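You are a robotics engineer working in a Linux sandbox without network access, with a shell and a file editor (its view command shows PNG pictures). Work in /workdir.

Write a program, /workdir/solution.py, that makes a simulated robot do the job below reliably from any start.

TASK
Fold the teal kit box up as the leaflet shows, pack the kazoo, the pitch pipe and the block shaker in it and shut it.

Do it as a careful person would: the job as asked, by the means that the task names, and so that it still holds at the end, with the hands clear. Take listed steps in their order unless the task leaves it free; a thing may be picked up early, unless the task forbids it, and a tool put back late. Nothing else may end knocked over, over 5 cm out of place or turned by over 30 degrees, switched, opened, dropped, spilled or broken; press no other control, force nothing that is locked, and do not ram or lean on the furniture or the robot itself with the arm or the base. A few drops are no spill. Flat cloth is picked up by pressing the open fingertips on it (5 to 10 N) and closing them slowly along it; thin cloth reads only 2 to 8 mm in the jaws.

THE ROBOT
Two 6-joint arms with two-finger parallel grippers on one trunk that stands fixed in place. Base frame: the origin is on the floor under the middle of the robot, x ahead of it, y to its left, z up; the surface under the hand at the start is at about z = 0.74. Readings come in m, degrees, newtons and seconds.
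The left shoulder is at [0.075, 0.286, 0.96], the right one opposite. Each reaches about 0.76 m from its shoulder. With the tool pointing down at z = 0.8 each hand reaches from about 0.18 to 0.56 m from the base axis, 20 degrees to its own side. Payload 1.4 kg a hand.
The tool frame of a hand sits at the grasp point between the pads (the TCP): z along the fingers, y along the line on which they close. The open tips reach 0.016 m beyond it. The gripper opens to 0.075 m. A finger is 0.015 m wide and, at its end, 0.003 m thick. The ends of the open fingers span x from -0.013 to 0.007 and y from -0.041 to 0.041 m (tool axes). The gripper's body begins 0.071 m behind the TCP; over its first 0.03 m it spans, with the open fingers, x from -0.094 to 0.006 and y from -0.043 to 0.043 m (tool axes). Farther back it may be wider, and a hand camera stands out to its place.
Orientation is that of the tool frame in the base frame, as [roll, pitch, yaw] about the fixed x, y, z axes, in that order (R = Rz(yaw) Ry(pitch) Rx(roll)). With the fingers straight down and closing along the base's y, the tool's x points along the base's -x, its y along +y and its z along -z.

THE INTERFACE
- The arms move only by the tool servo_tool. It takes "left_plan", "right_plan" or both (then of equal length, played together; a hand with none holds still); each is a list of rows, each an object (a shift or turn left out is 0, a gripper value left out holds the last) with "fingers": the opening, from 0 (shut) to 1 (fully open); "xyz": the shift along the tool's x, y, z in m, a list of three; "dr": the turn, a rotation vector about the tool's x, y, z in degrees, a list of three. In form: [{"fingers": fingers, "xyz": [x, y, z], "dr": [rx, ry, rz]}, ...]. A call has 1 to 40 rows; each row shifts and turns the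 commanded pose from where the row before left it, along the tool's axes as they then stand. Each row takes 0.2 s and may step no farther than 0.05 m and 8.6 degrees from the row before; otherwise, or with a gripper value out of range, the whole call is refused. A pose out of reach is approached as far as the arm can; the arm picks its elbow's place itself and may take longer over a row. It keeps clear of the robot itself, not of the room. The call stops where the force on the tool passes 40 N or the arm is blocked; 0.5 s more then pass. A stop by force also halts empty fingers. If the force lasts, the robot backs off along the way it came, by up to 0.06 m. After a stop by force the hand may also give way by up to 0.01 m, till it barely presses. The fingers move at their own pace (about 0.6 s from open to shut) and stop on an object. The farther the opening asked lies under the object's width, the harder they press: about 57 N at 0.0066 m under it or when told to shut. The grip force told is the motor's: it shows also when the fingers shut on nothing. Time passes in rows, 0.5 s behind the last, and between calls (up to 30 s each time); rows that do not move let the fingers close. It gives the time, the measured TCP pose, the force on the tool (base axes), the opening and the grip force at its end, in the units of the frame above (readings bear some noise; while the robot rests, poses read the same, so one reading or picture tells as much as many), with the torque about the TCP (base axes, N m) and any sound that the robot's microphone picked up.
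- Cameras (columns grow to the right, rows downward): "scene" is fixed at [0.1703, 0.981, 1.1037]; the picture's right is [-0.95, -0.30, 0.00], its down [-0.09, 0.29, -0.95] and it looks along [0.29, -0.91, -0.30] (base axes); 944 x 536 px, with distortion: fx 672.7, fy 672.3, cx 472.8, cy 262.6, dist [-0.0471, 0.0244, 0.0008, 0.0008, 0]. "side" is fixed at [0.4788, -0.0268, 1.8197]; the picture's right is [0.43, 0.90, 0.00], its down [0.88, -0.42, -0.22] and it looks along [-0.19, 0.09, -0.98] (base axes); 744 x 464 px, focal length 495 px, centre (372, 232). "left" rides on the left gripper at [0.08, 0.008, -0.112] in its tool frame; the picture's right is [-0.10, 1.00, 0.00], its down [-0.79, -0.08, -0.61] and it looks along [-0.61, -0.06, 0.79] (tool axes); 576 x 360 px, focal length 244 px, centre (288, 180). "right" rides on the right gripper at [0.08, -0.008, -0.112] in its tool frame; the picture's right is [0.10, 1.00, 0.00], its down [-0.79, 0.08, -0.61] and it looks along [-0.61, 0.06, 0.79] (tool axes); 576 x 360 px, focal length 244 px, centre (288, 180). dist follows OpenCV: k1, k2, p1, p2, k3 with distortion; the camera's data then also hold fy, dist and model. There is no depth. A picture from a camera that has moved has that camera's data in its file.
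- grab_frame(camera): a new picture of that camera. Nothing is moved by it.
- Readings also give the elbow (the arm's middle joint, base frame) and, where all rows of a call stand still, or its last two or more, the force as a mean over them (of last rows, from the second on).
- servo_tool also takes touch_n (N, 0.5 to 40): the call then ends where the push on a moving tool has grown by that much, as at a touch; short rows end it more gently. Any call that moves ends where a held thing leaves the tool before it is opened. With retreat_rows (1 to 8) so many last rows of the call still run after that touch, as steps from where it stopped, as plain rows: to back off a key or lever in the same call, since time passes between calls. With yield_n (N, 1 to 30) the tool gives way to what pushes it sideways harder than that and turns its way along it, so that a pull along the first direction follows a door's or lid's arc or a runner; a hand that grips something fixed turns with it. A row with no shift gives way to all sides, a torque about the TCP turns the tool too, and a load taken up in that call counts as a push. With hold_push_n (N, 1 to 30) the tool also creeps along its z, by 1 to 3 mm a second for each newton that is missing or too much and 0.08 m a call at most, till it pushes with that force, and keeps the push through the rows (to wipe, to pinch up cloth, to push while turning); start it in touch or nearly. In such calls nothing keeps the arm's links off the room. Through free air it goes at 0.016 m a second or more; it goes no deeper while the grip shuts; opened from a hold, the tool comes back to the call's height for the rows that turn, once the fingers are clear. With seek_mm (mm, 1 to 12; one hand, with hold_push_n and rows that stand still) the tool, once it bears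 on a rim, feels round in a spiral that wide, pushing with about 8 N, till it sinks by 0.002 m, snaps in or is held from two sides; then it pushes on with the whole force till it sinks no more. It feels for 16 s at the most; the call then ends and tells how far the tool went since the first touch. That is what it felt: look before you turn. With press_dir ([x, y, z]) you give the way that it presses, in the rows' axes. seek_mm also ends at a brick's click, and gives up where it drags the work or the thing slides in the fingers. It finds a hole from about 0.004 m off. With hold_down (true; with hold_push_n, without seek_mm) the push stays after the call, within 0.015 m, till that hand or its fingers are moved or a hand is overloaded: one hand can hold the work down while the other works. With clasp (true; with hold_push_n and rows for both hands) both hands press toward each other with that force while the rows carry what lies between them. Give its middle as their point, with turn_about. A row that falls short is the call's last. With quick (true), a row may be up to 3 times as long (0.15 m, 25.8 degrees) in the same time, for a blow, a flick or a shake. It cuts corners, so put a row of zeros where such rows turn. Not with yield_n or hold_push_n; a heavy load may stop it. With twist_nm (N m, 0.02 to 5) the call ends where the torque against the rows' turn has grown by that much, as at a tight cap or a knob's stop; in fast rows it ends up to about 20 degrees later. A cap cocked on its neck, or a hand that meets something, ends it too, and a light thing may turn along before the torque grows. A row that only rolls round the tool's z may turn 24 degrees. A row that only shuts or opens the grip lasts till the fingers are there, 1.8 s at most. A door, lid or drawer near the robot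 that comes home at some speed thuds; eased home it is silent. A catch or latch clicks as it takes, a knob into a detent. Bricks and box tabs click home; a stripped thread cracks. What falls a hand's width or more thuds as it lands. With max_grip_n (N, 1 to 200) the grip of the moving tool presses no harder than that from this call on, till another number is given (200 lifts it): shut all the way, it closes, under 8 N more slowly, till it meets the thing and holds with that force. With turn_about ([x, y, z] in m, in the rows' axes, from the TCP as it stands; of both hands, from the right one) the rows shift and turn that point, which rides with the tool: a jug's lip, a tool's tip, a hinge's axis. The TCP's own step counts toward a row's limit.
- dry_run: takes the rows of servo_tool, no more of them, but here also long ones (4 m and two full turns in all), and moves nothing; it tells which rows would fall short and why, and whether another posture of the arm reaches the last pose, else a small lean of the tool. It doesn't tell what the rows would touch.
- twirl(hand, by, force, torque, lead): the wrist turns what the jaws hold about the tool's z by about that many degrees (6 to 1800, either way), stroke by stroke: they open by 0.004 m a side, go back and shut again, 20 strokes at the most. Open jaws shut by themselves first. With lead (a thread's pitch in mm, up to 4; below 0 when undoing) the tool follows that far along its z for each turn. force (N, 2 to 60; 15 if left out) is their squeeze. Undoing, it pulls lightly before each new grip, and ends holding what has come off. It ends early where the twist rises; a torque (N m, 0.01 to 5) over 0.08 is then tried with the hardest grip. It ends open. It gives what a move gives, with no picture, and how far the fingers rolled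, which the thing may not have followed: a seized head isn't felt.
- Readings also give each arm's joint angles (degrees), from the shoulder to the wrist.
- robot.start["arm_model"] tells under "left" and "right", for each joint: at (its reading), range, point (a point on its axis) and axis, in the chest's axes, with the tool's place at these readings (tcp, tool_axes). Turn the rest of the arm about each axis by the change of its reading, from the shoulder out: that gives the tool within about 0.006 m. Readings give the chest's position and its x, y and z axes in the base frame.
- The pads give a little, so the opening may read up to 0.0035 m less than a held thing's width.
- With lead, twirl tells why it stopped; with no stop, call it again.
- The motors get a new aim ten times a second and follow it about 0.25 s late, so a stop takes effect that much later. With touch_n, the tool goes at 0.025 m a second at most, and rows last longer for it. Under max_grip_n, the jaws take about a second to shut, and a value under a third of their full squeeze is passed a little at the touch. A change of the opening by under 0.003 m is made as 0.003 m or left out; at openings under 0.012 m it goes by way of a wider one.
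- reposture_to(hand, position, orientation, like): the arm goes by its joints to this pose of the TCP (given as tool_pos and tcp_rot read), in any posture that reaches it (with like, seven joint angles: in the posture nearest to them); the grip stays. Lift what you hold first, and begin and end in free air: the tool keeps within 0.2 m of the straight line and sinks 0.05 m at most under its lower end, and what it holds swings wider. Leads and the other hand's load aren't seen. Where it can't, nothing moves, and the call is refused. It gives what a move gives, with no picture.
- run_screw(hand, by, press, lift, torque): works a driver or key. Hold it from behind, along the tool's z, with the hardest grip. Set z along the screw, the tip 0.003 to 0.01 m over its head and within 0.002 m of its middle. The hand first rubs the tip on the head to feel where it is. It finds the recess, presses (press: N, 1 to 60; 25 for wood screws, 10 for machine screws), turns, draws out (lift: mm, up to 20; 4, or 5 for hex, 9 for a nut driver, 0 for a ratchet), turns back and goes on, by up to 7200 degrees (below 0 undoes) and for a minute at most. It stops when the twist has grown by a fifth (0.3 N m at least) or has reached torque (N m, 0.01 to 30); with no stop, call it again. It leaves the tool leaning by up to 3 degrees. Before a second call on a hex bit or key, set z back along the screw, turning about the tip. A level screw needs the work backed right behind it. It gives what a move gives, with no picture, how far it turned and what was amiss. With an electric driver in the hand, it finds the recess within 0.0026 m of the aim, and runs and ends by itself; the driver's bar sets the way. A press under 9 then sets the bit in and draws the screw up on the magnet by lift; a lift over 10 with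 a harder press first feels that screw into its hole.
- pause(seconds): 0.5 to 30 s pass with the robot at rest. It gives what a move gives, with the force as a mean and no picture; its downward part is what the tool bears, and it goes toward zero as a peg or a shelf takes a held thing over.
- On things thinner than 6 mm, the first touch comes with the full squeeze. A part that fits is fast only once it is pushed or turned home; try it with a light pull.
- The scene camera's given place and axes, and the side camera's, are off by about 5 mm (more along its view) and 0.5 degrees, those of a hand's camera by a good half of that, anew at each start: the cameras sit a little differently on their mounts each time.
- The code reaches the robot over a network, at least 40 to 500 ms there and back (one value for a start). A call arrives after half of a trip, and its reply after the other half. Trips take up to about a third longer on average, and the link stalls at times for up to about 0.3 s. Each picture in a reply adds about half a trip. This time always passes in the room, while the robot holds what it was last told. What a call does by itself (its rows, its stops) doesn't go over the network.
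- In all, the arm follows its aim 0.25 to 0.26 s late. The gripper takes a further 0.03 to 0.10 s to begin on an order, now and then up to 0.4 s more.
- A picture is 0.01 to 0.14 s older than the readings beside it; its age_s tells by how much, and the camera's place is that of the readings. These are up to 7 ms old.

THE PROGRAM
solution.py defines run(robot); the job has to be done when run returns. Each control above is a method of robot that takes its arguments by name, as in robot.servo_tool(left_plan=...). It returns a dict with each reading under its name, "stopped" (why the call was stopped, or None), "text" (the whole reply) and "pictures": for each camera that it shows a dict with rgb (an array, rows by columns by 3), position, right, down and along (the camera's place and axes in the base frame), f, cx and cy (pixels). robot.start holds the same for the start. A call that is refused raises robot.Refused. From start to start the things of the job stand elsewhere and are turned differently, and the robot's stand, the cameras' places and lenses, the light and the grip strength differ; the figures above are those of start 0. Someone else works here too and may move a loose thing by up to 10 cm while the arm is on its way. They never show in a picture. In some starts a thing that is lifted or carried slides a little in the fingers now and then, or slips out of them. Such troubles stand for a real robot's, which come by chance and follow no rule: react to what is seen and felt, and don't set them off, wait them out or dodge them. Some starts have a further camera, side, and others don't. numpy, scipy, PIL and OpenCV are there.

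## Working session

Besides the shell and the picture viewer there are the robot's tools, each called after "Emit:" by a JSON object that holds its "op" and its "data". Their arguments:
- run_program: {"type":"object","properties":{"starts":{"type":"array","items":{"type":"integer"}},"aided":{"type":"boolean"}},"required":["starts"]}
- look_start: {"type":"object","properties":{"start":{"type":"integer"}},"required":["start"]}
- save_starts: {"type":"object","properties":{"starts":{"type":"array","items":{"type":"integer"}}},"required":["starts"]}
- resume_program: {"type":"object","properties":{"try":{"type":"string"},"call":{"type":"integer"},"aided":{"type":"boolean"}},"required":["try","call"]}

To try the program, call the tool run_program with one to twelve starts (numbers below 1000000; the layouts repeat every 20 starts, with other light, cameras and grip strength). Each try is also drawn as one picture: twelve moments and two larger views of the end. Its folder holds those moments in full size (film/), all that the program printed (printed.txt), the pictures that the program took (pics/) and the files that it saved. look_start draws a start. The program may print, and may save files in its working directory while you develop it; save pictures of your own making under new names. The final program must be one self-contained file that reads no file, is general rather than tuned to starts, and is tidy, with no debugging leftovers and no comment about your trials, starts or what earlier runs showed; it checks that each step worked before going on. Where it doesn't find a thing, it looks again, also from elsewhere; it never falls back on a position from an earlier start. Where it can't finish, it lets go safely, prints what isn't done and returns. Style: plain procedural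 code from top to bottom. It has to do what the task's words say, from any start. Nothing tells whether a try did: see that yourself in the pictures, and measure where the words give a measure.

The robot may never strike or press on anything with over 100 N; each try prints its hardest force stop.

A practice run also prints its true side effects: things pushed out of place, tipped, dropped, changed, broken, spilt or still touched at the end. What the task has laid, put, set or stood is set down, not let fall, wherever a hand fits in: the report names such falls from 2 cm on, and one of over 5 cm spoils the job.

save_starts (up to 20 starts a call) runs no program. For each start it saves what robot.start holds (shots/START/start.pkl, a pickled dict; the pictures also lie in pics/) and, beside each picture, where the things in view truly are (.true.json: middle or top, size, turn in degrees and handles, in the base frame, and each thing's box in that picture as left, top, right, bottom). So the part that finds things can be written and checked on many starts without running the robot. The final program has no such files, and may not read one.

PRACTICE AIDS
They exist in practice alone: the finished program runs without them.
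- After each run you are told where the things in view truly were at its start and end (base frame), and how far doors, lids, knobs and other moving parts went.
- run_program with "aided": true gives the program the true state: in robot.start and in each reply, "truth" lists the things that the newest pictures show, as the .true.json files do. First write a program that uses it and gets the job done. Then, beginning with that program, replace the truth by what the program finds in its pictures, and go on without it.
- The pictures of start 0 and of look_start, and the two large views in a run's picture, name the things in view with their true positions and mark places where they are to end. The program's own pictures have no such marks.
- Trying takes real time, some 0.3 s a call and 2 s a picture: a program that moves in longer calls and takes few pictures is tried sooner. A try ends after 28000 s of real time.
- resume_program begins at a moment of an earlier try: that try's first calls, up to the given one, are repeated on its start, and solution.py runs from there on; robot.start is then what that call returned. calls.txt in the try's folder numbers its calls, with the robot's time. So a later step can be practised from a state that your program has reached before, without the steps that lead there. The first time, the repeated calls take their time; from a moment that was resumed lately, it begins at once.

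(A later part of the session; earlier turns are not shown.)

```bash
cd /workdir; grep -E "pinch (fS|nS)" runs/055_start1/log.txt | cut -c1-200; awk '$1>=326 && $1<=362' runs/055_start16/trace.txt | sed 's/<fold_front_wall:[0-9]*//' | cut -c1-170; ls runs/055_start16/v runs/055_start16/film
```

```text
     pinch fS i27 g75 F14 A0 | i17 g75 F15 A0 | i17 g60 F16 A0 | i19 g40 F21 A0 bias -4
     pinch fS i19 g75 F14 A0 | i22 g75 F15 A0 | i21 g66 F14 A0 | i22 g41 F21 A0 bias -2
     pinch fS i20 g75 F15 A0 | i21 g64 F16 A0 | i21 g39 F21 A6 bias -2
     pinch fS i21 g75 F15 A6 | i21 g64 F15 A6 | i17 g40 F18 A20 bias -2
     pinch fS i26 g75 F16 A20 | i23 g65 F15 A20 | i20 g46 F18 A72 bias -2
     pinch fS i28 g75 F14 A40 | i26 g51 F13 A54 | i29 g48 F22 A90 | i27 g28 F24 A116 | i27 g27 F24 A117 | i26 g17 F22 A133 bias -2
     pinch nS  bias 0
     pinch nS  bias 0
     pinch nS  bias 0
326 863s travel:219<hold_down:340 |  | B [385. 159.  -1.] | l[-9.2 26.4 78.7] g0.0/43 F[1. 1. 0.] 
327 864s hold_down:341 |  | B [385. 159.  -1.] | l[-9.  25.7 13.1] g0.0/44 F[-0.  0.  2.] 
328 865s settle:278<hold_down:342 |  | B [385. 159.  -1.] | l[-9.8 24.4 12.2] g0.0/44 F[ 3.  0. -1.] 
329 867s hold_down:343 | fBE73 | B [385. 159.  -1.] | l[-10.9  27.2  -1.2] g0.0/44 F[-0. -1. 14.] 
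330 873s travel:219<look:728 |  | B [385. 159.  -1.] | r[ -12.8 -158.9  102.2] g74.8/0 F[-3. -2.  0.] 
332 875s travel:219<pull_front_wall:995 |  | B [385. 159.  -1.] | r[ -13.2 -138.5   75.5] g44.7/0 F[-4. -4. -1.] 
333 877s pull_front_wall:996 |  | B [385. 159.  -1.] | r[ -13.1 -132.9   23.2] g44.7/0 F[1. 1. 1.] 
334 878s settle:278<pull_front_wall:997 |  | B [385. 159.  -1.] | r[ -13.8 -135.5   17.4] g44.7/0 F[ 3.  2. -0.] 
335 879s settle:278<pull_front_wall:997 |  | B [385. 159.  -1.] | r[ -19.1 -138.6   16.5] g44.7/0 F[ 4.  4. -1.] 
336 880s settle:278<pull_front_wall:997 |  | B [385. 159.  -1.] | r[ -11.4 -131.3   23. ] g44.7/0 F[ 2.  3. -1.] 
337 882s close_on:285<pull_front_wall:998 | WT6 IW80 fBE72 | B [385. 159.  -1.] | r[  -9.6 -137.7   23.9] g2.3/30 F[ 3.  1. -0.] 
338 883s close_on:285<pull_front_wall:998 |  | B [385. 159.  -1.] | r[  -9.6 -137.7   23.9] g2.3/30 F[ 1.  1. -0.] 
339 887s pull_front_wall:1000 | FW86 IW-2 fFE88 | B [385. 159.  -1.] | r[-12.6 -85.5  74.8] g2.3/30 F[ -6. -11.  -1.] 
340 896s pull_front_wall:1001 |  | B [384. 159.  -1.] 
341 900s pull_front_wall:1002 | FW43 WT9 IW34 fFE87 fBE72 | B [384. 159.  -1.] | r[ -11.1 -118.2  104.3] g44.7/0 F[-2. -3. -2.] 
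342 902s roll_inner_wall:1011 |  | B [384. 159.  -1.] | r[ -14.4 -161.    60.3] g44.7/0 F[-0. -2.  0.] 
343 907s roll_inner_wall:1012 | FW95 WT14 nFE110 IW64 nS75 fFE118 | B [384. 159.  -1.] | r[-15.  -72.4  53.8] g49.8/0 F[-4. -6.  7.] 
344 909s roll_inner_wall:1016 | WT15 nFE111 IW68 nS77 fFE117 fS77 | B [384. 159.  -1.] | r[-15.2 -70.2  49.3] g45.6/0 F[-2. -5. 14.] 
345 910s roll_inner_wall:1016 | WT17 nFE115 IW71 nS79 fS78 | B [384. 159.  -1.] | r[-14.8 -68.2  47.2] g24.1/8 F[-3. -5. 14.] 
346 912s roll_inner_wall:1016 | WT18 | B [384. 159.  -1.] | r[-12.9 -74.1  47.6] g34.0/0 F[ 1.  2. 14.] 
347 913s roll_inner_wall:1016 | FW94 IW72 nS79 fS79 | B [384. 159.  -1.] | r[-14.6 -70.4  47.3] g20.2/6 F[-4. -6. 14.] 
348 914s roll_inner_wall:1016 |  | B [384. 159.  -1.] | r[-13.  -75.6  47.6] g29.2/0 F[ 3.  2. 13.] 
349 915s roll_inner_wall:1016 | IW73 | B [384. 159.  -1.] | r[-14.8 -70.6  48.4] g19.7/4 F[-4. -5.  7.] 
350 917s roll_inner_wall:1017 | FW93 nFE105 IW72 fFE105 | B [384. 159.  -1.] | r[-12.7 -75.4  50.6] g8.4/3 F[3. 3. 9.] 
351 922s roll_inner_wall:1018 | nFE104 | B [384. 159.  -1.] 
352 924s roll_inner_wall:1019 | WT19 | B [384. 159.  -1.] | r[-14.3 -93.8  50.5] g59.4/0 F[ 3.  0. 10.] 
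353 926s lift:324<roll_inner_wall:1020 | FW54 WT10 nFE89 IW35 nS77 fFE87 | B [384. 159.  -1.] | r[-10.7 -85.4  97. ] g59.8/0 F[-3. -3. -2.] 
354 928s lift:324<park:332 | fS78 fBE70 | B [384. 159.  -1.] | l[-4.8 27.6 91.4] g0.0/44 F[-1. -0. -2.] 
355 933s travel:219<park:333 |  | B [384. 159.  -1.] | l[-94.  264.6 249.1] g0.0/43 F[-0. -1. -3.] 
356 936s travel:219<hold_down:340 |  | B [384. 159.  -1.] | r[ -2.7 -78.5 121.9] g0.0/43 F[-2. -4. -0.] 
357 938s hold_down:341 |  | B [384. 159.  -1.] | r[ -3.6 -76.9  61.1] g0.0/43 F[-0.  1.  2.] 
358 939s settle:278<hold_down:342 |  | B [384. 159.  -1.] | r[ -5.3 -81.1  52.3] g0.0/43 F[1. 1. 0.] 
359 940s settle:278<hold_down:342 |  | B [384. 159.  -1.] | r[ -5.3 -83.9  51.7] g0.0/43 F[-3. -4. -0.] 
360 940s settle:278<hold_down:342 |  | B [384. 159.  -1.] | r[ -7.  -81.7  52.2] g0.0/43 F[4. 7. 0.] 
361 942s hold_down:343 | FW37 nS78 | B [382. 150.  -1.] | r[-19.8 -92.9   6.6] g0.0/44 F[3. 3. 6.] 
362 944s fold_front_wall:1061 |  | B [382. 150.  -1.] 
runs/055_start16/film:
00_0s.png
01_47s.png
02_93s.png
03_139s.png
04_205s.png
05_275s.png
06_390s.png
07_543s.png
08_737s.png
09_864s.png
10_967s.png
11_1065s.png

runs/055_start16/v:
108_failed.png
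230_failed.png
380_failed.png
399_failed.png
420_failed.png
```

```bash
cd /workdir && ls && wc -l src/*.py && cat src/a_core.py
```

```text
build.sh
cal1.py
cal2.py
cases.py
dev0.py
exp.py
exp043.py
exp046.py
exp051.py
exp052.py
hand1.py
kin.py
kin0.py
lag.py
last.sh
lay.py
ll.sh
mont.py
my
off.py
pics
reach.py
rect.py
rmap.py
runs
shots
solution.py
src
start0
tab.py
tab2.py
tab3.py
tips.py
top.py
vis0.py
  343 src/a_core.py
  330 src/b_vis.py
  144 src/c_find.py
  305 src/d_fold.py
  233 src/e_pack.py
   69 src/f_main.py
  117 src/z_dev.py
 1541 total
from itertools import product

import cv2
import numpy as np
from scipy.ndimage import map_coordinates
from scipy.spatial.transform import Rotation

HANDS = ('left', 'right')
MM = 0.001
TABLE_Z = 0.74
JOINTS = [0, 1, 3, 4, 5, 6]                               # the six real joints among the seven readings
FRICTION_LAG = np.array([0.28, 0.7, 0.55, 0.3, 0.4, 0.5])  # degrees by which a moving joint trails its aim
STIFFNESS = np.array([70, 68, 70, 16, 10, 10.0])          # N m per radian by which a joint is held off its aim
SAG = np.array([0, 0.05, 0.1, 0.25, 0.03, 0])             # degrees of unread give per N m of weight
TIP = np.array([0, 0, 0.018])                             # fingertip in the tool frame
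UP = np.array([0, 0, 1.0])
NO_PUSH = np.zeros(3)
WORK_X, FRONT_Y, LID_Y = 365, 100, 30                     # mm: where the box is slid to fold its front, and then its lid

# What the program knows. est holds, per hand, six joint offsets (degrees) and the camera's
# shift (mm) and turn (degrees) on its mount, and then the box's x, y (mm) and yaw (degrees).
S = {}
CAL = {'left': slice(0, 12), 'right': slice(12, 24)}
BOX = slice(24, 27)


class Failed(Exception):
    """A step could not be done."""


# ---------------------------------------------------------------- geometry

def turn(v):
    """Rotation matrix of a rotation vector given in degrees."""
    return cv2.Rodrigues(np.radians(np.asarray(v, float)))[0]


def turn_of(R):
    """Rotation vector, in degrees, of a rotation matrix."""
    return Rotation.from_matrix(R).as_rotvec(degrees=True)


def unit(v):
    v = np.asarray(v, float)
    return v / np.linalg.norm(v)


def aim(yaw, lean=(0, 0)):
    """Tool orientation: fingers down, camera looking towards yaw, then turned about x and y by lean."""
    return turn([lean[0], lean[1], 0]) @ turn([0, 0, yaw]) @ np.diag([-1.0, 1, -1])


def box_frame(est=None):
    """Origin (middle of the box's floor, on the table) and axes of the box; its +y points to the lid."""
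    x, y, yaw = (S['est'] if est is None else est)[BOX]
    return np.array([x * MM, y * MM, TABLE_Z]), turn([0, 0, yaw])


def at(xyz, R, fingers=None, push=(0, 0, 0)):
    """A waypoint from the fingertips' place (mm), orientation, opening (mm) and push (N) in the box's frame."""
    origin, axes = box_frame()
    return origin + axes @ np.asarray(xyz, float) * MM, axes @ R, fingers, axes @ push


# ---------------------------------------------------------------- arms

def load_arm(start, hand):
    model = start['arm_model'][hand]
    chest, axes = np.array(start['chest position']), np.array(start['chest axes']).T
    return {'at': np.array(model['at'])[JOINTS], 'range': np.array(model['range'])[JOINTS],
            'point': np.array(model['point'])[JOINTS] @ axes.T + chest,
            'axis': np.array([axes @ unit(model['axis'][j]) for j in JOINTS]),
            'tcp': axes @ model['tcp'] + chest,
            'R': Rotation.from_matrix(axes @ np.array(model['tool_axes']).T).as_matrix()}


def forward(hand, q):
    """TCP position and orientation, and the joints' points and axes, at the joint angles q."""
    arm = S['arm'][hand]
    R, t, points, axes = np.eye(3), np.zeros(3), [], []
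    for point, axis, angle in zip(arm['point'], arm['axis'], q - arm['at']):
        points.append(R @ point + t)
        axes.append(R @ axis)
        Q = turn(axis * angle)
        t, R = R @ (point - Q @ point) + t, R @ Q
    return R @ arm['tcp'] + t, R @ arm['R'], np.array(points), np.array(axes)


def inverse(hand, p, R, q, limits=None):
    """Joint angles near q for a TCP pose, and by how much (m) they miss it."""
    limits = S['arm'][hand]['range'] + [-2, 2] if limits is None else limits
    q = np.array(q, float)
    for _ in range(40):
        here, axes_here, points, axes = forward(hand, q)
        miss = np.r_[p - here, 0.1 * np.radians(turn_of(R @ axes_here.T))]
        if np.linalg.norm(miss) < 2e-5:
            break
        J = np.r_[np.cross(axes, here - points).T, 0.1 * axes.T]
        step = np.degrees(np.linalg.solve(J.T @ J + 1e-5 * np.eye(6), J.T @ miss))
        q = np.clip(q + step * min(1, 15 / (abs(step).max() + 1e-9)), limits[:, 0], limits[:, 1])
    return q, np.linalg.norm(miss)


def offsets(hand, q, est=None):
    """True joint angles less the read ones: a fixed part and the give under the arm's weight."""
    p, R, points, axes = forward(hand, q)
    weights = [((points[1] + points[2]) / 2, 13, 2), ((points[2] + points[3]) / 2, 10, 3),
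               (points[4], 5, 4), (p + R @ [-0.044, 0, -0.12], 10, 6)]
    torque = np.zeros(6)
    for where, newtons, joints in weights:
        arms = where - points[:joints]
        torque[:joints] += newtons * (arms[:, 0] * axes[:joints, 1] - arms[:, 1] * axes[:joints, 0])
    return (S['est'] if est is None else est)[CAL[hand]][:6] + SAG * torque


def read_pose(hand):
    reply = S['reply']
    return (np.array(reply[hand + '_tool_pos']),
            Rotation.from_euler('xyz', reply[hand + '_tcp_rot'], degrees=True).as_matrix())


def read_joints(hand):
    return inverse(hand, *read_pose(hand), np.array(S['reply'][hand + '_joint angles'])[JOINTS])[0]


def tip_pose(hand):
    """Where the fingertips truly are, in the base frame."""
    q = read_joints(hand)
    p, R = forward(hand, q + offsets(hand, q))[:2]
    return p + R @ TIP, R


def tip_in_box(hand):
    origin, axes = box_frame()
    return (tip_pose(hand)[0] - origin) @ axes / MM


def gap_of(hand):
    return S['reply'][hand + '_finger_gap'] / MM


def joints_for(hand, p, R, q):
    """The joint readings at which the fingertips truly have this pose."""
    shift = offsets(hand, q)
    true, miss = inverse(hand, p - R @ TIP, R, q + shift, S['arm'][hand]['range'] + shift[:, None] + [1.5, -1.5])
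    return true - offsets(hand, true), miss


def take_up(hand):
    """Start counting the hand's commands from where it stands."""
    q = read_joints(hand)
    S['hand'][hand] = {'command': read_pose(hand), 'goal': tip_pose(hand), 'push': NO_PUSH, 'q': q,
                       'lead': np.zeros(6), 'doubt': 2}


def resync(hand):
    """In free air, after a start or a stop, tell from the readings where the hand's command really lies."""
    state = S['hand'][hand]
    if state['doubt']:
        state['doubt'] -= 1
        state['command'] = forward(hand, read_joints(hand) + FRICTION_LAG * state['lead'])[:2]


def begin(robot):
    S.update(robot=robot, reply=robot.start, hand={}, est=np.zeros(27), angles={}, landing={}, clicks=0, items={},
             mounted=[], arm={hand: load_arm(robot.start, hand) for hand in HANDS}, **{'taken from': None})
    spread = [1.0, 1.5, 1.8, 2.2, 2.2, 3.5, 3, 3, 3, 0.3, 0.3, 0.3]
    S['cov'] = np.diag(np.square(spread + spread + [30, 30, 8.0]))
    for hand in HANDS:
        take_up(hand)


def row_to(hand, q, fingers):
    """The row that takes the hand's command to the joint angles q."""
    state = S['hand'][hand]
    p0, R0 = state['command']
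    p, R = forward(hand, q)[:2]
    row = {'xyz': (R0.T @ (p - p0)).tolist(), 'dr': turn_of(R0.T @ R).tolist()}
    if fingers is not None:
        row['fingers'] = float(np.clip(fingers / 75, 0, 1))
    state['command'] = p, R
    return row


def step_to(hand, q, fingers, push):
    """The row to the joint angles q, with each joint aimed ahead by what friction and the push hold it back."""
    state = S['hand'][hand]
    p, R, points, axes = forward(hand, q + offsets(hand, q))
    give = np.degrees(np.cross(axes, p + R @ TIP - points) @ push / STIFFNESS)
    state['lead'] = np.clip(state['lead'] + (q - state['q']) / 0.2, -1, 1)
    state.update(q=q, goal=(p + R @ TIP, R), push=push)
    return row_to(hand, q + FRICTION_LAG * state['lead'] + give, fingers)


def solve(hand, poses):
    """Joint angles and openings along these fingertip poses."""
    q, path = S['hand'][hand]['q'], []
    for p, R, fingers, push in poses:
        q, miss = joints_for(hand, p, R, q)
        if miss > 0.004:
            raise Failed(f'the {hand} hand cannot reach {p.round(3).tolist()}')
        path.append((q, fingers, push))
    return path


def play(paths, grip=None):
    """Send joint paths of equal length, 40 rows to a call."""
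    for first in range(0, len(next(iter(paths.values()))), 40):
        send({hand: [step_to(hand, *row) for row in path[first:first + 40]] for hand, path in paths.items()}, grip)


def travel(hand, *waypoints):
    """Go through free air by the joints."""
    q0, path = S['hand'][hand]['q'], []
    for q, fingers, push in solve(hand, waypoints):
        n = int(np.ceil(max(np.linalg.norm((q - q0) * [1.2, 1.2, 1, 0, 0, 0]) / 3.5, abs(q - q0).sum() / 8, abs(q - q0).max() / 5.5, 0.1)))
        path += [(q0 + (q - q0) * i / n, fingers, push) for i in range(1, n + 1)]
        q0 = q
    play({hand: path})
    resync(hand)


def move(step=30, angle=6, rest=0, grip=None, **paths):
    """Move one hand or both together through waypoints (position, orientation, opening in mm or None)."""
    legs = max(len(path) for path in paths.values())
    last = {hand: (*S['hand'][hand]['goal'], S['hand'][hand]['push']) for hand in paths}
    poses = {hand: [] for hand in paths}
    for k in range(legs):
        ends = {hand: path[min(k, len(path) - 1)] for hand, path in paths.items()}
        turns = {hand: turn_of(last[hand][1].T @ ends[hand][1]) for hand in paths}
        n = int(np.ceil(max(max(np.linalg.norm(ends[hand][0] - last[hand][0]) / MM / step,
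                                np.linalg.norm(turns[hand]) / angle,
                                np.linalg.norm(ends[hand][3] - last[hand][2]) / 5, 0.1) for hand in paths)))
        for hand, (p, R, fingers, push) in ends.items():
            p0, R0, push0 = last[hand]
            poses[hand] += [(p0 + (p - p0) * s, R0 @ turn(turns[hand] * s), fingers, push0 + (push - push0) * s)
                            for s in np.arange(1, n + 1) / n]
            last[hand] = p, R, push
    play({hand: solve(hand, poses[hand] + poses[hand][-1:] * rest) for hand in paths}, grip)


def listen(reply):
    """Keep a call's readings, and count the clicks that it heard."""
    S['reply'] = reply
    S['clicks'] += sum(line.count('click') for line in reply['text'].splitlines() if 'heard' in line)
    return reply


def send(rows, grip=None):
    limit = {} if grip is None else {'max_grip_n': grip}
    try:
        reply = listen(S['robot'].servo_tool(**{hand + '_plan': plan for hand, plan in rows.items()}, **limit))
        trouble = reply['stopped'] or ('out of reach' in reply['text'] and 'out of reach')
    except S['robot'].Refused as why:
        trouble = why
    if trouble:
        for hand in rows:
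            take_up(hand)
        raise Failed(f'a move was cut short ({trouble})')


def wait(seconds):
    listen(S['robot'].pause(seconds=seconds))


def settle(hand, within=0.8, tries=3):
    """In free air, trim the command till the fingertips stand at their goal."""
    state = S['hand'][hand]
    extra = np.zeros(6)
    for _ in range(tries):
        if np.linalg.norm(tip_pose(hand)[0] - state['goal'][0]) < within * MM:
            break
        error = state['q'] - read_joints(hand)
        off = abs(error) > 0.06
        back = off & (state['lead'] * error < 0.5 * abs(error))
        extra = np.where(back, 0, extra + np.where(off, error, 0))
        state['lead'] = np.where(off, np.sign(error), state['lead'])
        send({hand: [row_to(hand, state['q'] + FRICTION_LAG * state['lead'] + extra, None)]})


def close_on(hand, newtons):
    """Shut the fingers with this force, and tell the opening (mm) at which they stop."""
    for _ in range(3):
        before = gap_of(hand)
        send({hand: [{'fingers': 0}]}, newtons)
        if abs(gap_of(hand) - before) < 0.5:
            break
    return gap_of(hand)


def outward(hand, p):
    """The level direction from the arm's base to a place."""
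    return unit([*(p - S['arm'][hand]['point'][0])[:2], 0])


def reaches(hand, p, R):
    """Whether the arm takes this pose with room to spare, neither stretched nor cramped."""
    wrist = p - 0.2 * R[:, 2] - S['arm'][hand]['point'][0]
    return (np.linalg.norm(wrist[:2]) > 0.22
            and joints_for(hand, p + 0.012 * outward(hand, p), R, S['hand'][hand]['q'])[1] < 0.0005)


def leant(hand, places, R):
    """The orientation R, leant to or from the arm's base as little as lets it reach all these places."""
    across = np.cross(outward(hand, np.mean(places, 0)), UP)
    for lean in sorted(range(-44, 70, 4), key=abs):
        if all(reaches(hand, p, turn(across * lean) @ R) for p in places):
            return turn(across * lean) @ R
    raise Failed(f'the {hand} hand cannot reach {places[0].round(3).tolist()}')


def tipped(hand, waypoints):
    """The least turn, about the line on which the fingers close, that brings these waypoints within reach."""
    for degrees in (0, -5, 5, -10, 10, -15, 15, -20, 20, -25, -30):
        if all(reaches(hand, p, R @ turn([0, degrees, 0])) for p, R, *_ in waypoints):
            return turn([0, degrees, 0])
    raise Failed(f'the {hand} hand cannot reach {waypoints[0][0].round(3).tolist()}')


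def lift(hand, height=75, fingers=None):
    """Take the push off and go straight up till the fingertips are at least this high."""
    p, R = S['hand'][hand]['goal']
    above = np.r_[p[:2], max(p[2], TABLE_Z + height * MM)]
    move(step=15, grip=200, **{hand: [(p, R, fingers, NO_PUSH), (above, leant(hand, [above], R), fingers, NO_PUSH)]})


def park(hand):
    """Take a hand up and out to its own side."""
    side = 1 if hand == 'left' else -1
    p = S['hand'][hand]['goal'][0]
    if p[2] < TABLE_Z + 0.07:
        lift(hand, 90)
    travel(hand, (np.array([0.3, side * 0.42, 0.99]), aim(side * 15), 0, NO_PUSH))


def hold_down(hand, xyz, R, newtons=13):
    """Press the shut fingertips on a spot of the box, and leave them there."""
    places = [at(np.add(xyz, (0, 0, z)), R)[0] for z in (75, 10, 0)]
    R = leant(hand, places, at(xyz, R)[1])
    travel(hand, (places[0], R, 0, NO_PUSH))
    move(step=15, **{hand: [(places[1], R, 0, NO_PUSH)]})
    settle(hand, within=1.5)
    move(step=3, **{hand: [(places[2], R, 0, NO_PUSH), (places[2], R, 0, -newtons * UP)]})
```

```bash
cd /workdir && cat src/b_vis.py
```

```text
# ---------------------------------------------------------------- the box's shape

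def both_halves(half):
    return half + [(-x, y) for x, y in half[::-1]]


def mirrored(outline):
    return [(-x, y) for x, y in outline[::-1]]


CARD = 3.0
SIDE = [(81.5, -83.2), (126.6, -83.2), (126.6, 83.2), (81.5, 83.2)]
FRONT_EAR = [(84.5, -83.2), (84.5, -140.8), (114.5, -140.8), (125.6, -121), (125.6, -83.2)]
BACK_EAR = [(84.5, 83.2), (125.6, 83.2), (125.6, 114), (114.5, 134), (84.5, 134)]
WING = [(77, 136.5), (86, 139.5), (96, 147.5), (105, 160), (113.5, 178), (113.5, 274), (77, 288)]
# Each panel of the flat blank, in mm: the panel that it hangs on, a point and the axis of its crease, its outline.
PANELS = {
    'floor': (None, (0, 0), (0, 0), both_halves([(81.5, -86.5), (81.5, 86.5)])),
    'near side': ('floor', (-81.5, 0), (0, 1), mirrored(SIDE)),
    'far side': ('floor', (81.5, 0), (0, -1), SIDE),
    'near front ear': ('near side', (0, -83.2), (-1, 0), mirrored(FRONT_EAR)),
    'far front ear': ('far side', (0, -83.2), (-1, 0), FRONT_EAR),
    'near back ear': ('near side', (0, 83.2), (1, 0), mirrored(BACK_EAR)),
    'far back ear': ('far side', (0, 83.2), (1, 0), BACK_EAR),
    'front wall': ('floor', (0, -86.5), (-1, 0), both_halves([(83, -131.7), (83, -86.5)])),
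    'wall top': ('front wall', (0, -131.7), (-1, 0), both_halves([(79, -138.4), (79, -131.7)])),
    'inner wall': ('wall top', (0, -138.4), (-1, 0), both_halves(
        [(27.5, -180.8), (29.5, -183.4), (60.5, -183.4), (62.5, -180.8), (76.5, -180.8), (79, -138.4)])),
    'back wall': ('floor', (0, 86.5), (1, 0), both_halves([(81.5, 86.5), (81.5, 131.6)])),
    'lid': ('back wall', (0, 131.6), (1, 0), both_halves([(77, 131.6), (77, 295.2)])),
    'near wing': ('lid', (-77, 0), (0, 1), mirrored(WING)),
    'far wing': ('lid', (77, 0), (0, -1), WING),
    'lid flap': ('lid', (0, 295.2), (1, 0), both_halves([(72.5, 295.2), (60, 331.2)])),
}


def panel_frames(angles):
    """For each panel the rotation and shift that take it from the flat blank to its folded place."""
    frames = {}
    for name, (parent, point, axis, _) in PANELS.items():
        R0, t0 = frames.get(parent, (np.eye(3), np.array([0, 0, CARD / 2])))
        R, p = turn(np.array([*axis, 0]) * angles.get(name, 0)), np.array([*point, 0])
        frames[name] = R0 @ R, R0 @ (p - R @ p) + t0
    return frames


def on_panel(name, xyz, angles=None):
    """Where a point of the flat blank (z from the card's middle) stands in the box's frame."""
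    R, t = panel_frames(S['angles'] if angles is None else angles)[name]
    return np.asarray(xyz, float) @ R.T + t


def angle(*names):
    return sum(S['angles'].get(name, 0) for name in names)


def hangs_on(panel, crease):
    return panel is not None and (panel == crease or hangs_on(PANELS[panel][0], crease))


def rim_samples(spacing=4.0):
    """Points along every panel's outline, with the outline's direction and the panel's number."""
    points, ways, owners = [], [], []
    for number, panel in enumerate(PANELS.values()):
        outline = np.array(panel[3], float)
        for a, b in zip(outline, np.roll(outline, -1, 0)):
            n = int(np.linalg.norm(b - a) / spacing)
            for i in range(n):
                points.append([*(a + (b - a) * (i + 0.5) / n), 0])
                ways.append([*unit(b - a), 0])
                owners.append(number)
    return np.array(points), np.array(ways), np.array(owners)


def blank_raster():
    """The number of the panel at each quarter millimetre of the flat blank, and -1 beside it."""
    raster = np.full((2200, 1120), -1, np.int8)
    for number, panel in enumerate(PANELS.values()):
        cv2.fillPoly(raster, [np.round((panel[3] - RASTER_CORNER) * 64 - 8).astype(np.int32)], number, shift=4)
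    return raster


RASTER_CORNER = np.array([-140, -200])
RASTER = blank_raster()
RIM, RIM_WAY, RIM_OWNER = rim_samples()


def cast(p, rays, frames, names=PANELS, behind=None):
    """How far rays from p go till they meet these panels, and whether they meet a teal face or a cut edge."""
    def panel_at(xy):
        column, row = np.clip((xy - RASTER_CORNER) * 4, 0, np.array(RASTER.shape[::-1]) - 1).astype(int).T
        return RASTER[row, column]

    depth, teal = behind or (np.full(len(rays), 1e6), np.zeros(len(rays), bool))
    for number, name in enumerate(PANELS):
        if name in names:
            A, t = frames[name]
            start, ways = (p - t) @ A, rays @ A
            near, far = [(np.sign(start[2]) * face * CARD / 2 - start[2]) / (ways[:, 2] + 1e-12) for face in (1, -1)]
            first, last = [panel_at(start[:2] + s[:, None] * ways[:, :2]) for s in (near, far)]
            distance = np.where(first == number, near, far)
            hit = ((first == number) | (last == number)) & (distance > 0) & (distance < depth)
            depth, teal = np.where(hit, distance, depth), np.where(hit, first >= 0, teal)
    return depth, teal


# ---------------------------------------------------------------- pictures

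def camera_axes(picture):
    return Rotation.from_matrix(np.array([picture['right'], picture['down'], picture['along']]).T).as_matrix()


def project(picture, p, R, points):
    """Pixels of points for a camera at p with the axes R."""
    q = (points - p) @ R
    xy = q[..., :2] / np.maximum(q[..., 2:], 1e-6)
    if 'dist' in picture:
        k1, k2 = picture['dist'][:2]
        r2 = np.minimum((xy ** 2).sum(-1, keepdims=True), 1.5)
        xy = xy * (1 + k1 * r2 + k2 * r2 ** 2)
    return xy * [picture['f'], picture.get('fy', picture['f'])] + [picture['cx'] - 0.5, picture['cy'] - 0.5]


def sample(image, pixels):
    return map_coordinates(image, [pixels[..., 1], pixels[..., 0]], order=1, mode='nearest')


def rays_through(picture, R, pixels):
    """Directions, of depth 1, through pixels of a hand's camera."""
    xy = (pixels - [picture['cx'] - 0.5, picture['cy'] - 0.5]) / picture['f']
    return np.c_[xy, np.ones(len(xy))] @ R.T


def beside_gripper(picture, gap):
    """1 for the pixels of a hand's camera that its own gripper does not cover."""
    half = gap / 2
    finger = np.array([(7, half, 16), (7, half + 3, 16), (-13, half, 16), (7, half + 23, -47),
                       (7, half + 25, -70), (-60, half, -60)])
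    body = np.array([(x, y, z) for x in (-60, 7) for y in (-46, 46) for z in (-64, -90)])
    covered = np.zeros(picture['rgb'].shape[:2], np.uint8)
    for part in (finger, finger * [1, -1, 1], body):
        corners = project(picture, *camera_on_hand(picture, S['est']), part * MM)
        cv2.fillConvexPoly(covered, cv2.convexHull(corners.astype(np.int32)), 1)
    return 1 - cv2.dilate(covered, np.ones((13, 13), np.uint8)).astype(np.float32)


def prepared(picture, hand=None):
    """A picture with its colour layers; a hand's also with the joint readings and the camera's nominal mount."""
    picture = dict(picture, hand=hand, usable=np.ones(picture['rgb'].shape[:2], np.float32))
    if hand:
        p, R = read_pose(hand)
        picture.update(q=read_joints(hand), gap=gap_of(hand),
                       mount=(R.T @ (picture['position'] - p), R.T @ camera_axes(picture)))
        picture['usable'] = beside_gripper(picture, picture['gap'])
    r, g, b = cv2.GaussianBlur(picture['rgb'].astype(np.float32), (0, 0), 0.7).transpose(2, 0, 1)
    share = 2 * (np.minimum(g, b) - r) / (g + b + 30)
    picture.update(level=(g + b) / 2 - r, share=share, green=g,
                   teal=np.clip((share - 0.17) / 0.12, -1, 1) * np.clip(np.maximum(r, g) / 20, 0, 1) * picture['usable'])
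    return picture


def grab(hand):
    return prepared(S['robot'].grab_frame(camera=hand)['pictures'][hand], hand)


def camera_on_hand(picture, est):
    cal = est[CAL[picture['hand']]]
    return picture['mount'][0] + cal[6:9] * MM, turn(cal[9:12]) @ picture['mount'][1]


def camera_pose(picture, est=None):
    """True place (m) and axes of a camera in the base frame."""
    if not picture['hand']:
        return np.array(picture['position']), camera_axes(picture)
    est = S['est'] if est is None else est
    hand, q = picture['hand'], picture['q']
    p, R = forward(hand, q + offsets(hand, q, est))[:2]
    shift, axes = camera_on_hand(picture, est)
    return p + R @ shift, R @ axes


def camera_in_box(picture, est=None):
    p, R = camera_pose(picture, est)
    origin, axes = box_frame(est)
    return (p - origin) @ axes / MM, axes.T @ R


def slopes(function):
    """Jacobian of a function of the estimate."""
    value = function(S['est'])
    return np.array([(function(S['est'] + 0.01 * e) - value) / 0.01 for e in np.eye(len(S['est']))]).T


def find_tip(rgb, near, half=20, zoom=4):
    """Pixel of a fingertip's apex: the top of the grey finger against the coloured card."""
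    u, v = np.round(near).astype(int) - half
    patch = cv2.resize(rgb[v:v + 2 * half, u:u + 2 * half].astype(np.float32), None, fx=zoom, fy=zoom,
                       interpolation=cv2.INTER_CUBIC)
    colour = patch[..., 1:].mean(2) - patch[..., 0]
    card = np.median(colour[:6 * zoom])
    count, labels, stats, _ = cv2.connectedComponentsWithStats((colour < card / 2).astype(np.uint8))
    if card < 25 or count < 2:
        return None
    finger = 1 + np.argmax(stats[1:, 4] * (stats[1:, 1] + stats[1:, 3] == len(patch)))
    top = stats[finger, 1]
    columns = np.nonzero(labels[top:top + 2 * zoom] == finger)[1]
    if top < 3 or np.ptp(columns) > 8 * zoom:
        return None
    return np.array([u + (columns.mean() + 0.5) / zoom, v + top / zoom]) - 0.5


def learn_mount(picture):
    """Correct the camera's place on the hand by where the open fingertips show."""
    half = (picture['gap'] / 2 + 1.5) * MM
    apexes = np.array([[0.0065, -half, 0.015], [0.0065, half, 0.015]])

    def expected(est):
        return project(picture, *camera_on_hand(picture, est), apexes).ravel()

    seen = [find_tip(picture['rgb'], pixel) for pixel in expected(S['est']).reshape(2, 2)]
    if any(pixel is None for pixel in seen):
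        return False
    J, surprise = slopes(expected), np.ravel(seen) - expected(S['est'])
    spread = J @ S['cov'] @ J.T + 0.4 ** 2 * np.eye(4)
    if surprise @ np.linalg.solve(spread, surprise) > 25:
        return False
    gain = S['cov'] @ J.T @ np.linalg.inv(spread)
    S['est'] = S['est'] + gain @ surprise
    S['cov'] = S['cov'] - gain @ J @ S['cov']
    return True


def edge_matches(picture, p, R, angles, reach, ignore):
    """Points where the model's teal ends, their normals in the picture, and how far along these it truly ends.

    Also tells the points' panels, and how many points were looked for.
    """
    frames = panel_frames(angles)
    A, t = (np.array(part)[RIM_OWNER] for part in zip(*frames.values()))
    facing = np.sign(((p - t) * A[:, :, 2]).sum(1, keepdims=True))
    middle, way = np.einsum('nij,nj->ni', A, RIM) + t, np.einsum('nij,nj->ni', A, RIM_WAY) * facing
    points = np.r_[middle + facing * A[:, :, 2] * CARD / 2, middle - facing * A[:, :, 2] * CARD / 2]
    owners, pixels = np.tile(RIM_OWNER, 2), project(picture, p, R, points)
    along = project(picture, p, R, points + 0.1 * np.r_[way, -way]) - pixels
    normals = np.c_[-along[:, 1], along[:, 0]] / (np.linalg.norm(along, axis=1, keepdims=True) + 1e-12)
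    distance = (points - p) @ R[:, 2]
    keep = (pixels > 3).all(1) & (pixels < np.array(picture['teal'].shape[::-1]) - 4).all(1) & (distance > 20)
    keep &= (sample(picture['usable'], pixels) > 0.9) & ~ignore[owners]
    points, owners, pixels, normals, distance = (part[keep] for part in (points, owners, pixels, normals, distance))
    (depth_in, teal_in), (depth_out, teal_out), (_, teal_far) = (
        cast(p, rays_through(picture, R, pixels + k * normals), frames) for k in (-1.2, 1.2, 7 if reach > 8 else 1.8))
    keep = teal_in & ~teal_out & ~teal_far & (np.minimum(abs(depth_in - distance), abs(depth_out - distance)) < 8)
    points, owners, pixels, normals = (part[keep] for part in (points, owners, pixels, normals))

    steps = np.arange(-reach - 3, reach + 3.01, 0.5)
    lines = pixels[:, None] + steps[None, :, None] * normals[:, None]
    level, share, green, usable = (sample(picture[layer], lines) for layer in ('level', 'share', 'green', 'usable'))
    drop = level[:, 4:-8] - level[:, 8:-4]
    beyond = share[:, 12:] if reach > 8 else np.minimum(share[:, 9:-3], share[:, 12:])
    score = drop / (green[:, :-12] + 40) * ((share[:, :-12] > 0.25) & (beyond < 0.17) & (usable[:, 12:] > 0.5))
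    score *= np.exp(-0.5 * (steps[6:-6] / reach) ** 2)
    rows, best = np.arange(len(score)), np.clip(score.argmax(1), 1, score.shape[1] - 2)
    a, b, c = drop[rows, best - 1], drop[rows, best], drop[rows, best + 1]
    shifts = steps[6:-6][best] + 0.5 * np.clip(0.5 * (a - c) / np.minimum(a - 2 * b + c, -1e-3), -1, 1)
    found = score[rows, best] > 0.08
    return points[found], normals[found], shifts[found], owners[found], len(points)


def best_angle(picture, p, R, angles, crease):
    """The angle of a crease at which the model's teal covers the picture's best."""
    rows, columns = 2 * np.array(np.nonzero(picture['teal'][::2, ::2]))
    rays, evidence = rays_through(picture, R, np.c_[columns, rows]), picture['teal'][rows, columns]
    moving = [name for name in PANELS if hangs_on(name, crease)]
    fixed = cast(p, rays, panel_frames(angles), set(PANELS) - set(moving))
    return max(range(0, 115, 3), key=lambda a: evidence @ cast(p, rays, panel_frames({**angles, crease: a}), moving, fixed)[1])


def fit_box(picture, creases=()):
    """Fit the box's edges in a hand's picture; correct the estimate and these creases' angles, and tell if it fits."""
    p0, R0 = camera_in_box(picture)

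    def view(est):
        p, R = camera_in_box(picture, est)
        return np.r_[p, turn_of(R @ R0.T)]

    H = slopes(view)
    view_cov = H @ S['cov'] @ H.T + np.diag(np.square([1.2, 1.2, 0.8, 0.2, 0.2, 0.2]))
    prior = np.eye(6 + len(creases)) / 6.0 ** 2
    prior[:6, :6] = np.linalg.inv(view_cov)
    moved_by = np.array([[hangs_on(name, crease) for name in PANELS] for crease in creases], bool).reshape(-1, len(PANELS))
    x, start, unknown = np.zeros(len(prior)), dict(S['angles']), moved_by.any(0)
    for reach in (40, 30, 20, 12, 8, 5, 6, 4, 3, 3):
        p, R = p0 + x[:3], turn(x[3:6]) @ R0
        if reach == 6:
            for crease in creases:
                start[crease] = best_angle(picture, p, R, start, crease)
            unknown[:] = False
        angles = {**start, **{crease: start.get(crease, 0) + d for crease, d in zip(creases, x[6:])}}
        points, normals, shifts, owners, sought = edge_matches(picture, p, R, angles, reach, unknown)
        if len(points) < 12:
            return False
        motions = [-np.tile(e, (len(points), 1)) for e in np.eye(3)]
        motions += [-np.radians(np.cross(e, points - p)) for e in np.eye(3)]
        for crease, moves in zip(creases, moved_by):
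            A, t = panel_frames(angles)[crease]
            hinge, axis = (A[:, :2] @ part for part in PANELS[crease][1:3])
            motions.append(np.radians(np.cross(axis, points - hinge - t)) * moves[owners, None])
        pixels = project(picture, p, R, points)
        J = np.array([((project(picture, p, R, points + 0.01 * m) - pixels) * normals).sum(1) / 0.01 for m in motions]).T
        scale, change = max(0.7, reach / 4), np.zeros(len(x))
        for k in range(5):
            weights = (1 / (1 + ((shifts - J @ change) / scale) ** 2) ** 2 if k else np.full(len(J), 0.25)) / (2 * scale) ** 2
            information = J.T @ (J * weights[:, None]) + prior
            change = np.linalg.solve(information, J.T @ (weights * shifts) - prior @ x)
        x += change
    good = abs(shifts - J @ change) < 1.3
    S['fit'] = (p0 + x[:3], turn(x[3:6]) @ R0, {**start, **{crease: start[crease] + d for crease, d in zip(creases, x[6:])}}, good.sum(), len(J), sought, x, [int((good & moves[owners]).sum()) for moves in moved_by])  # DEV
    if good.sum() < max(40, 0.4 * sought) or any((good & moves[owners]).sum() < 5 for moves in moved_by):
        return False
    gain = S['cov'] @ H.T @ prior[:6, :6]
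    S['est'] = S['est'] + gain @ x[:6]
    S['cov'] = S['cov'] - gain @ (view_cov - np.linalg.inv(information)[:6, :6]) @ gain.T
    S['angles'].update({crease: start[crease] + d for crease, d in zip(creases, x[6:])})
    return True


def box_may_have_moved(mm, degrees):
    S['cov'][BOX, BOX] += np.diag(np.square([mm, mm, degrees]))
```

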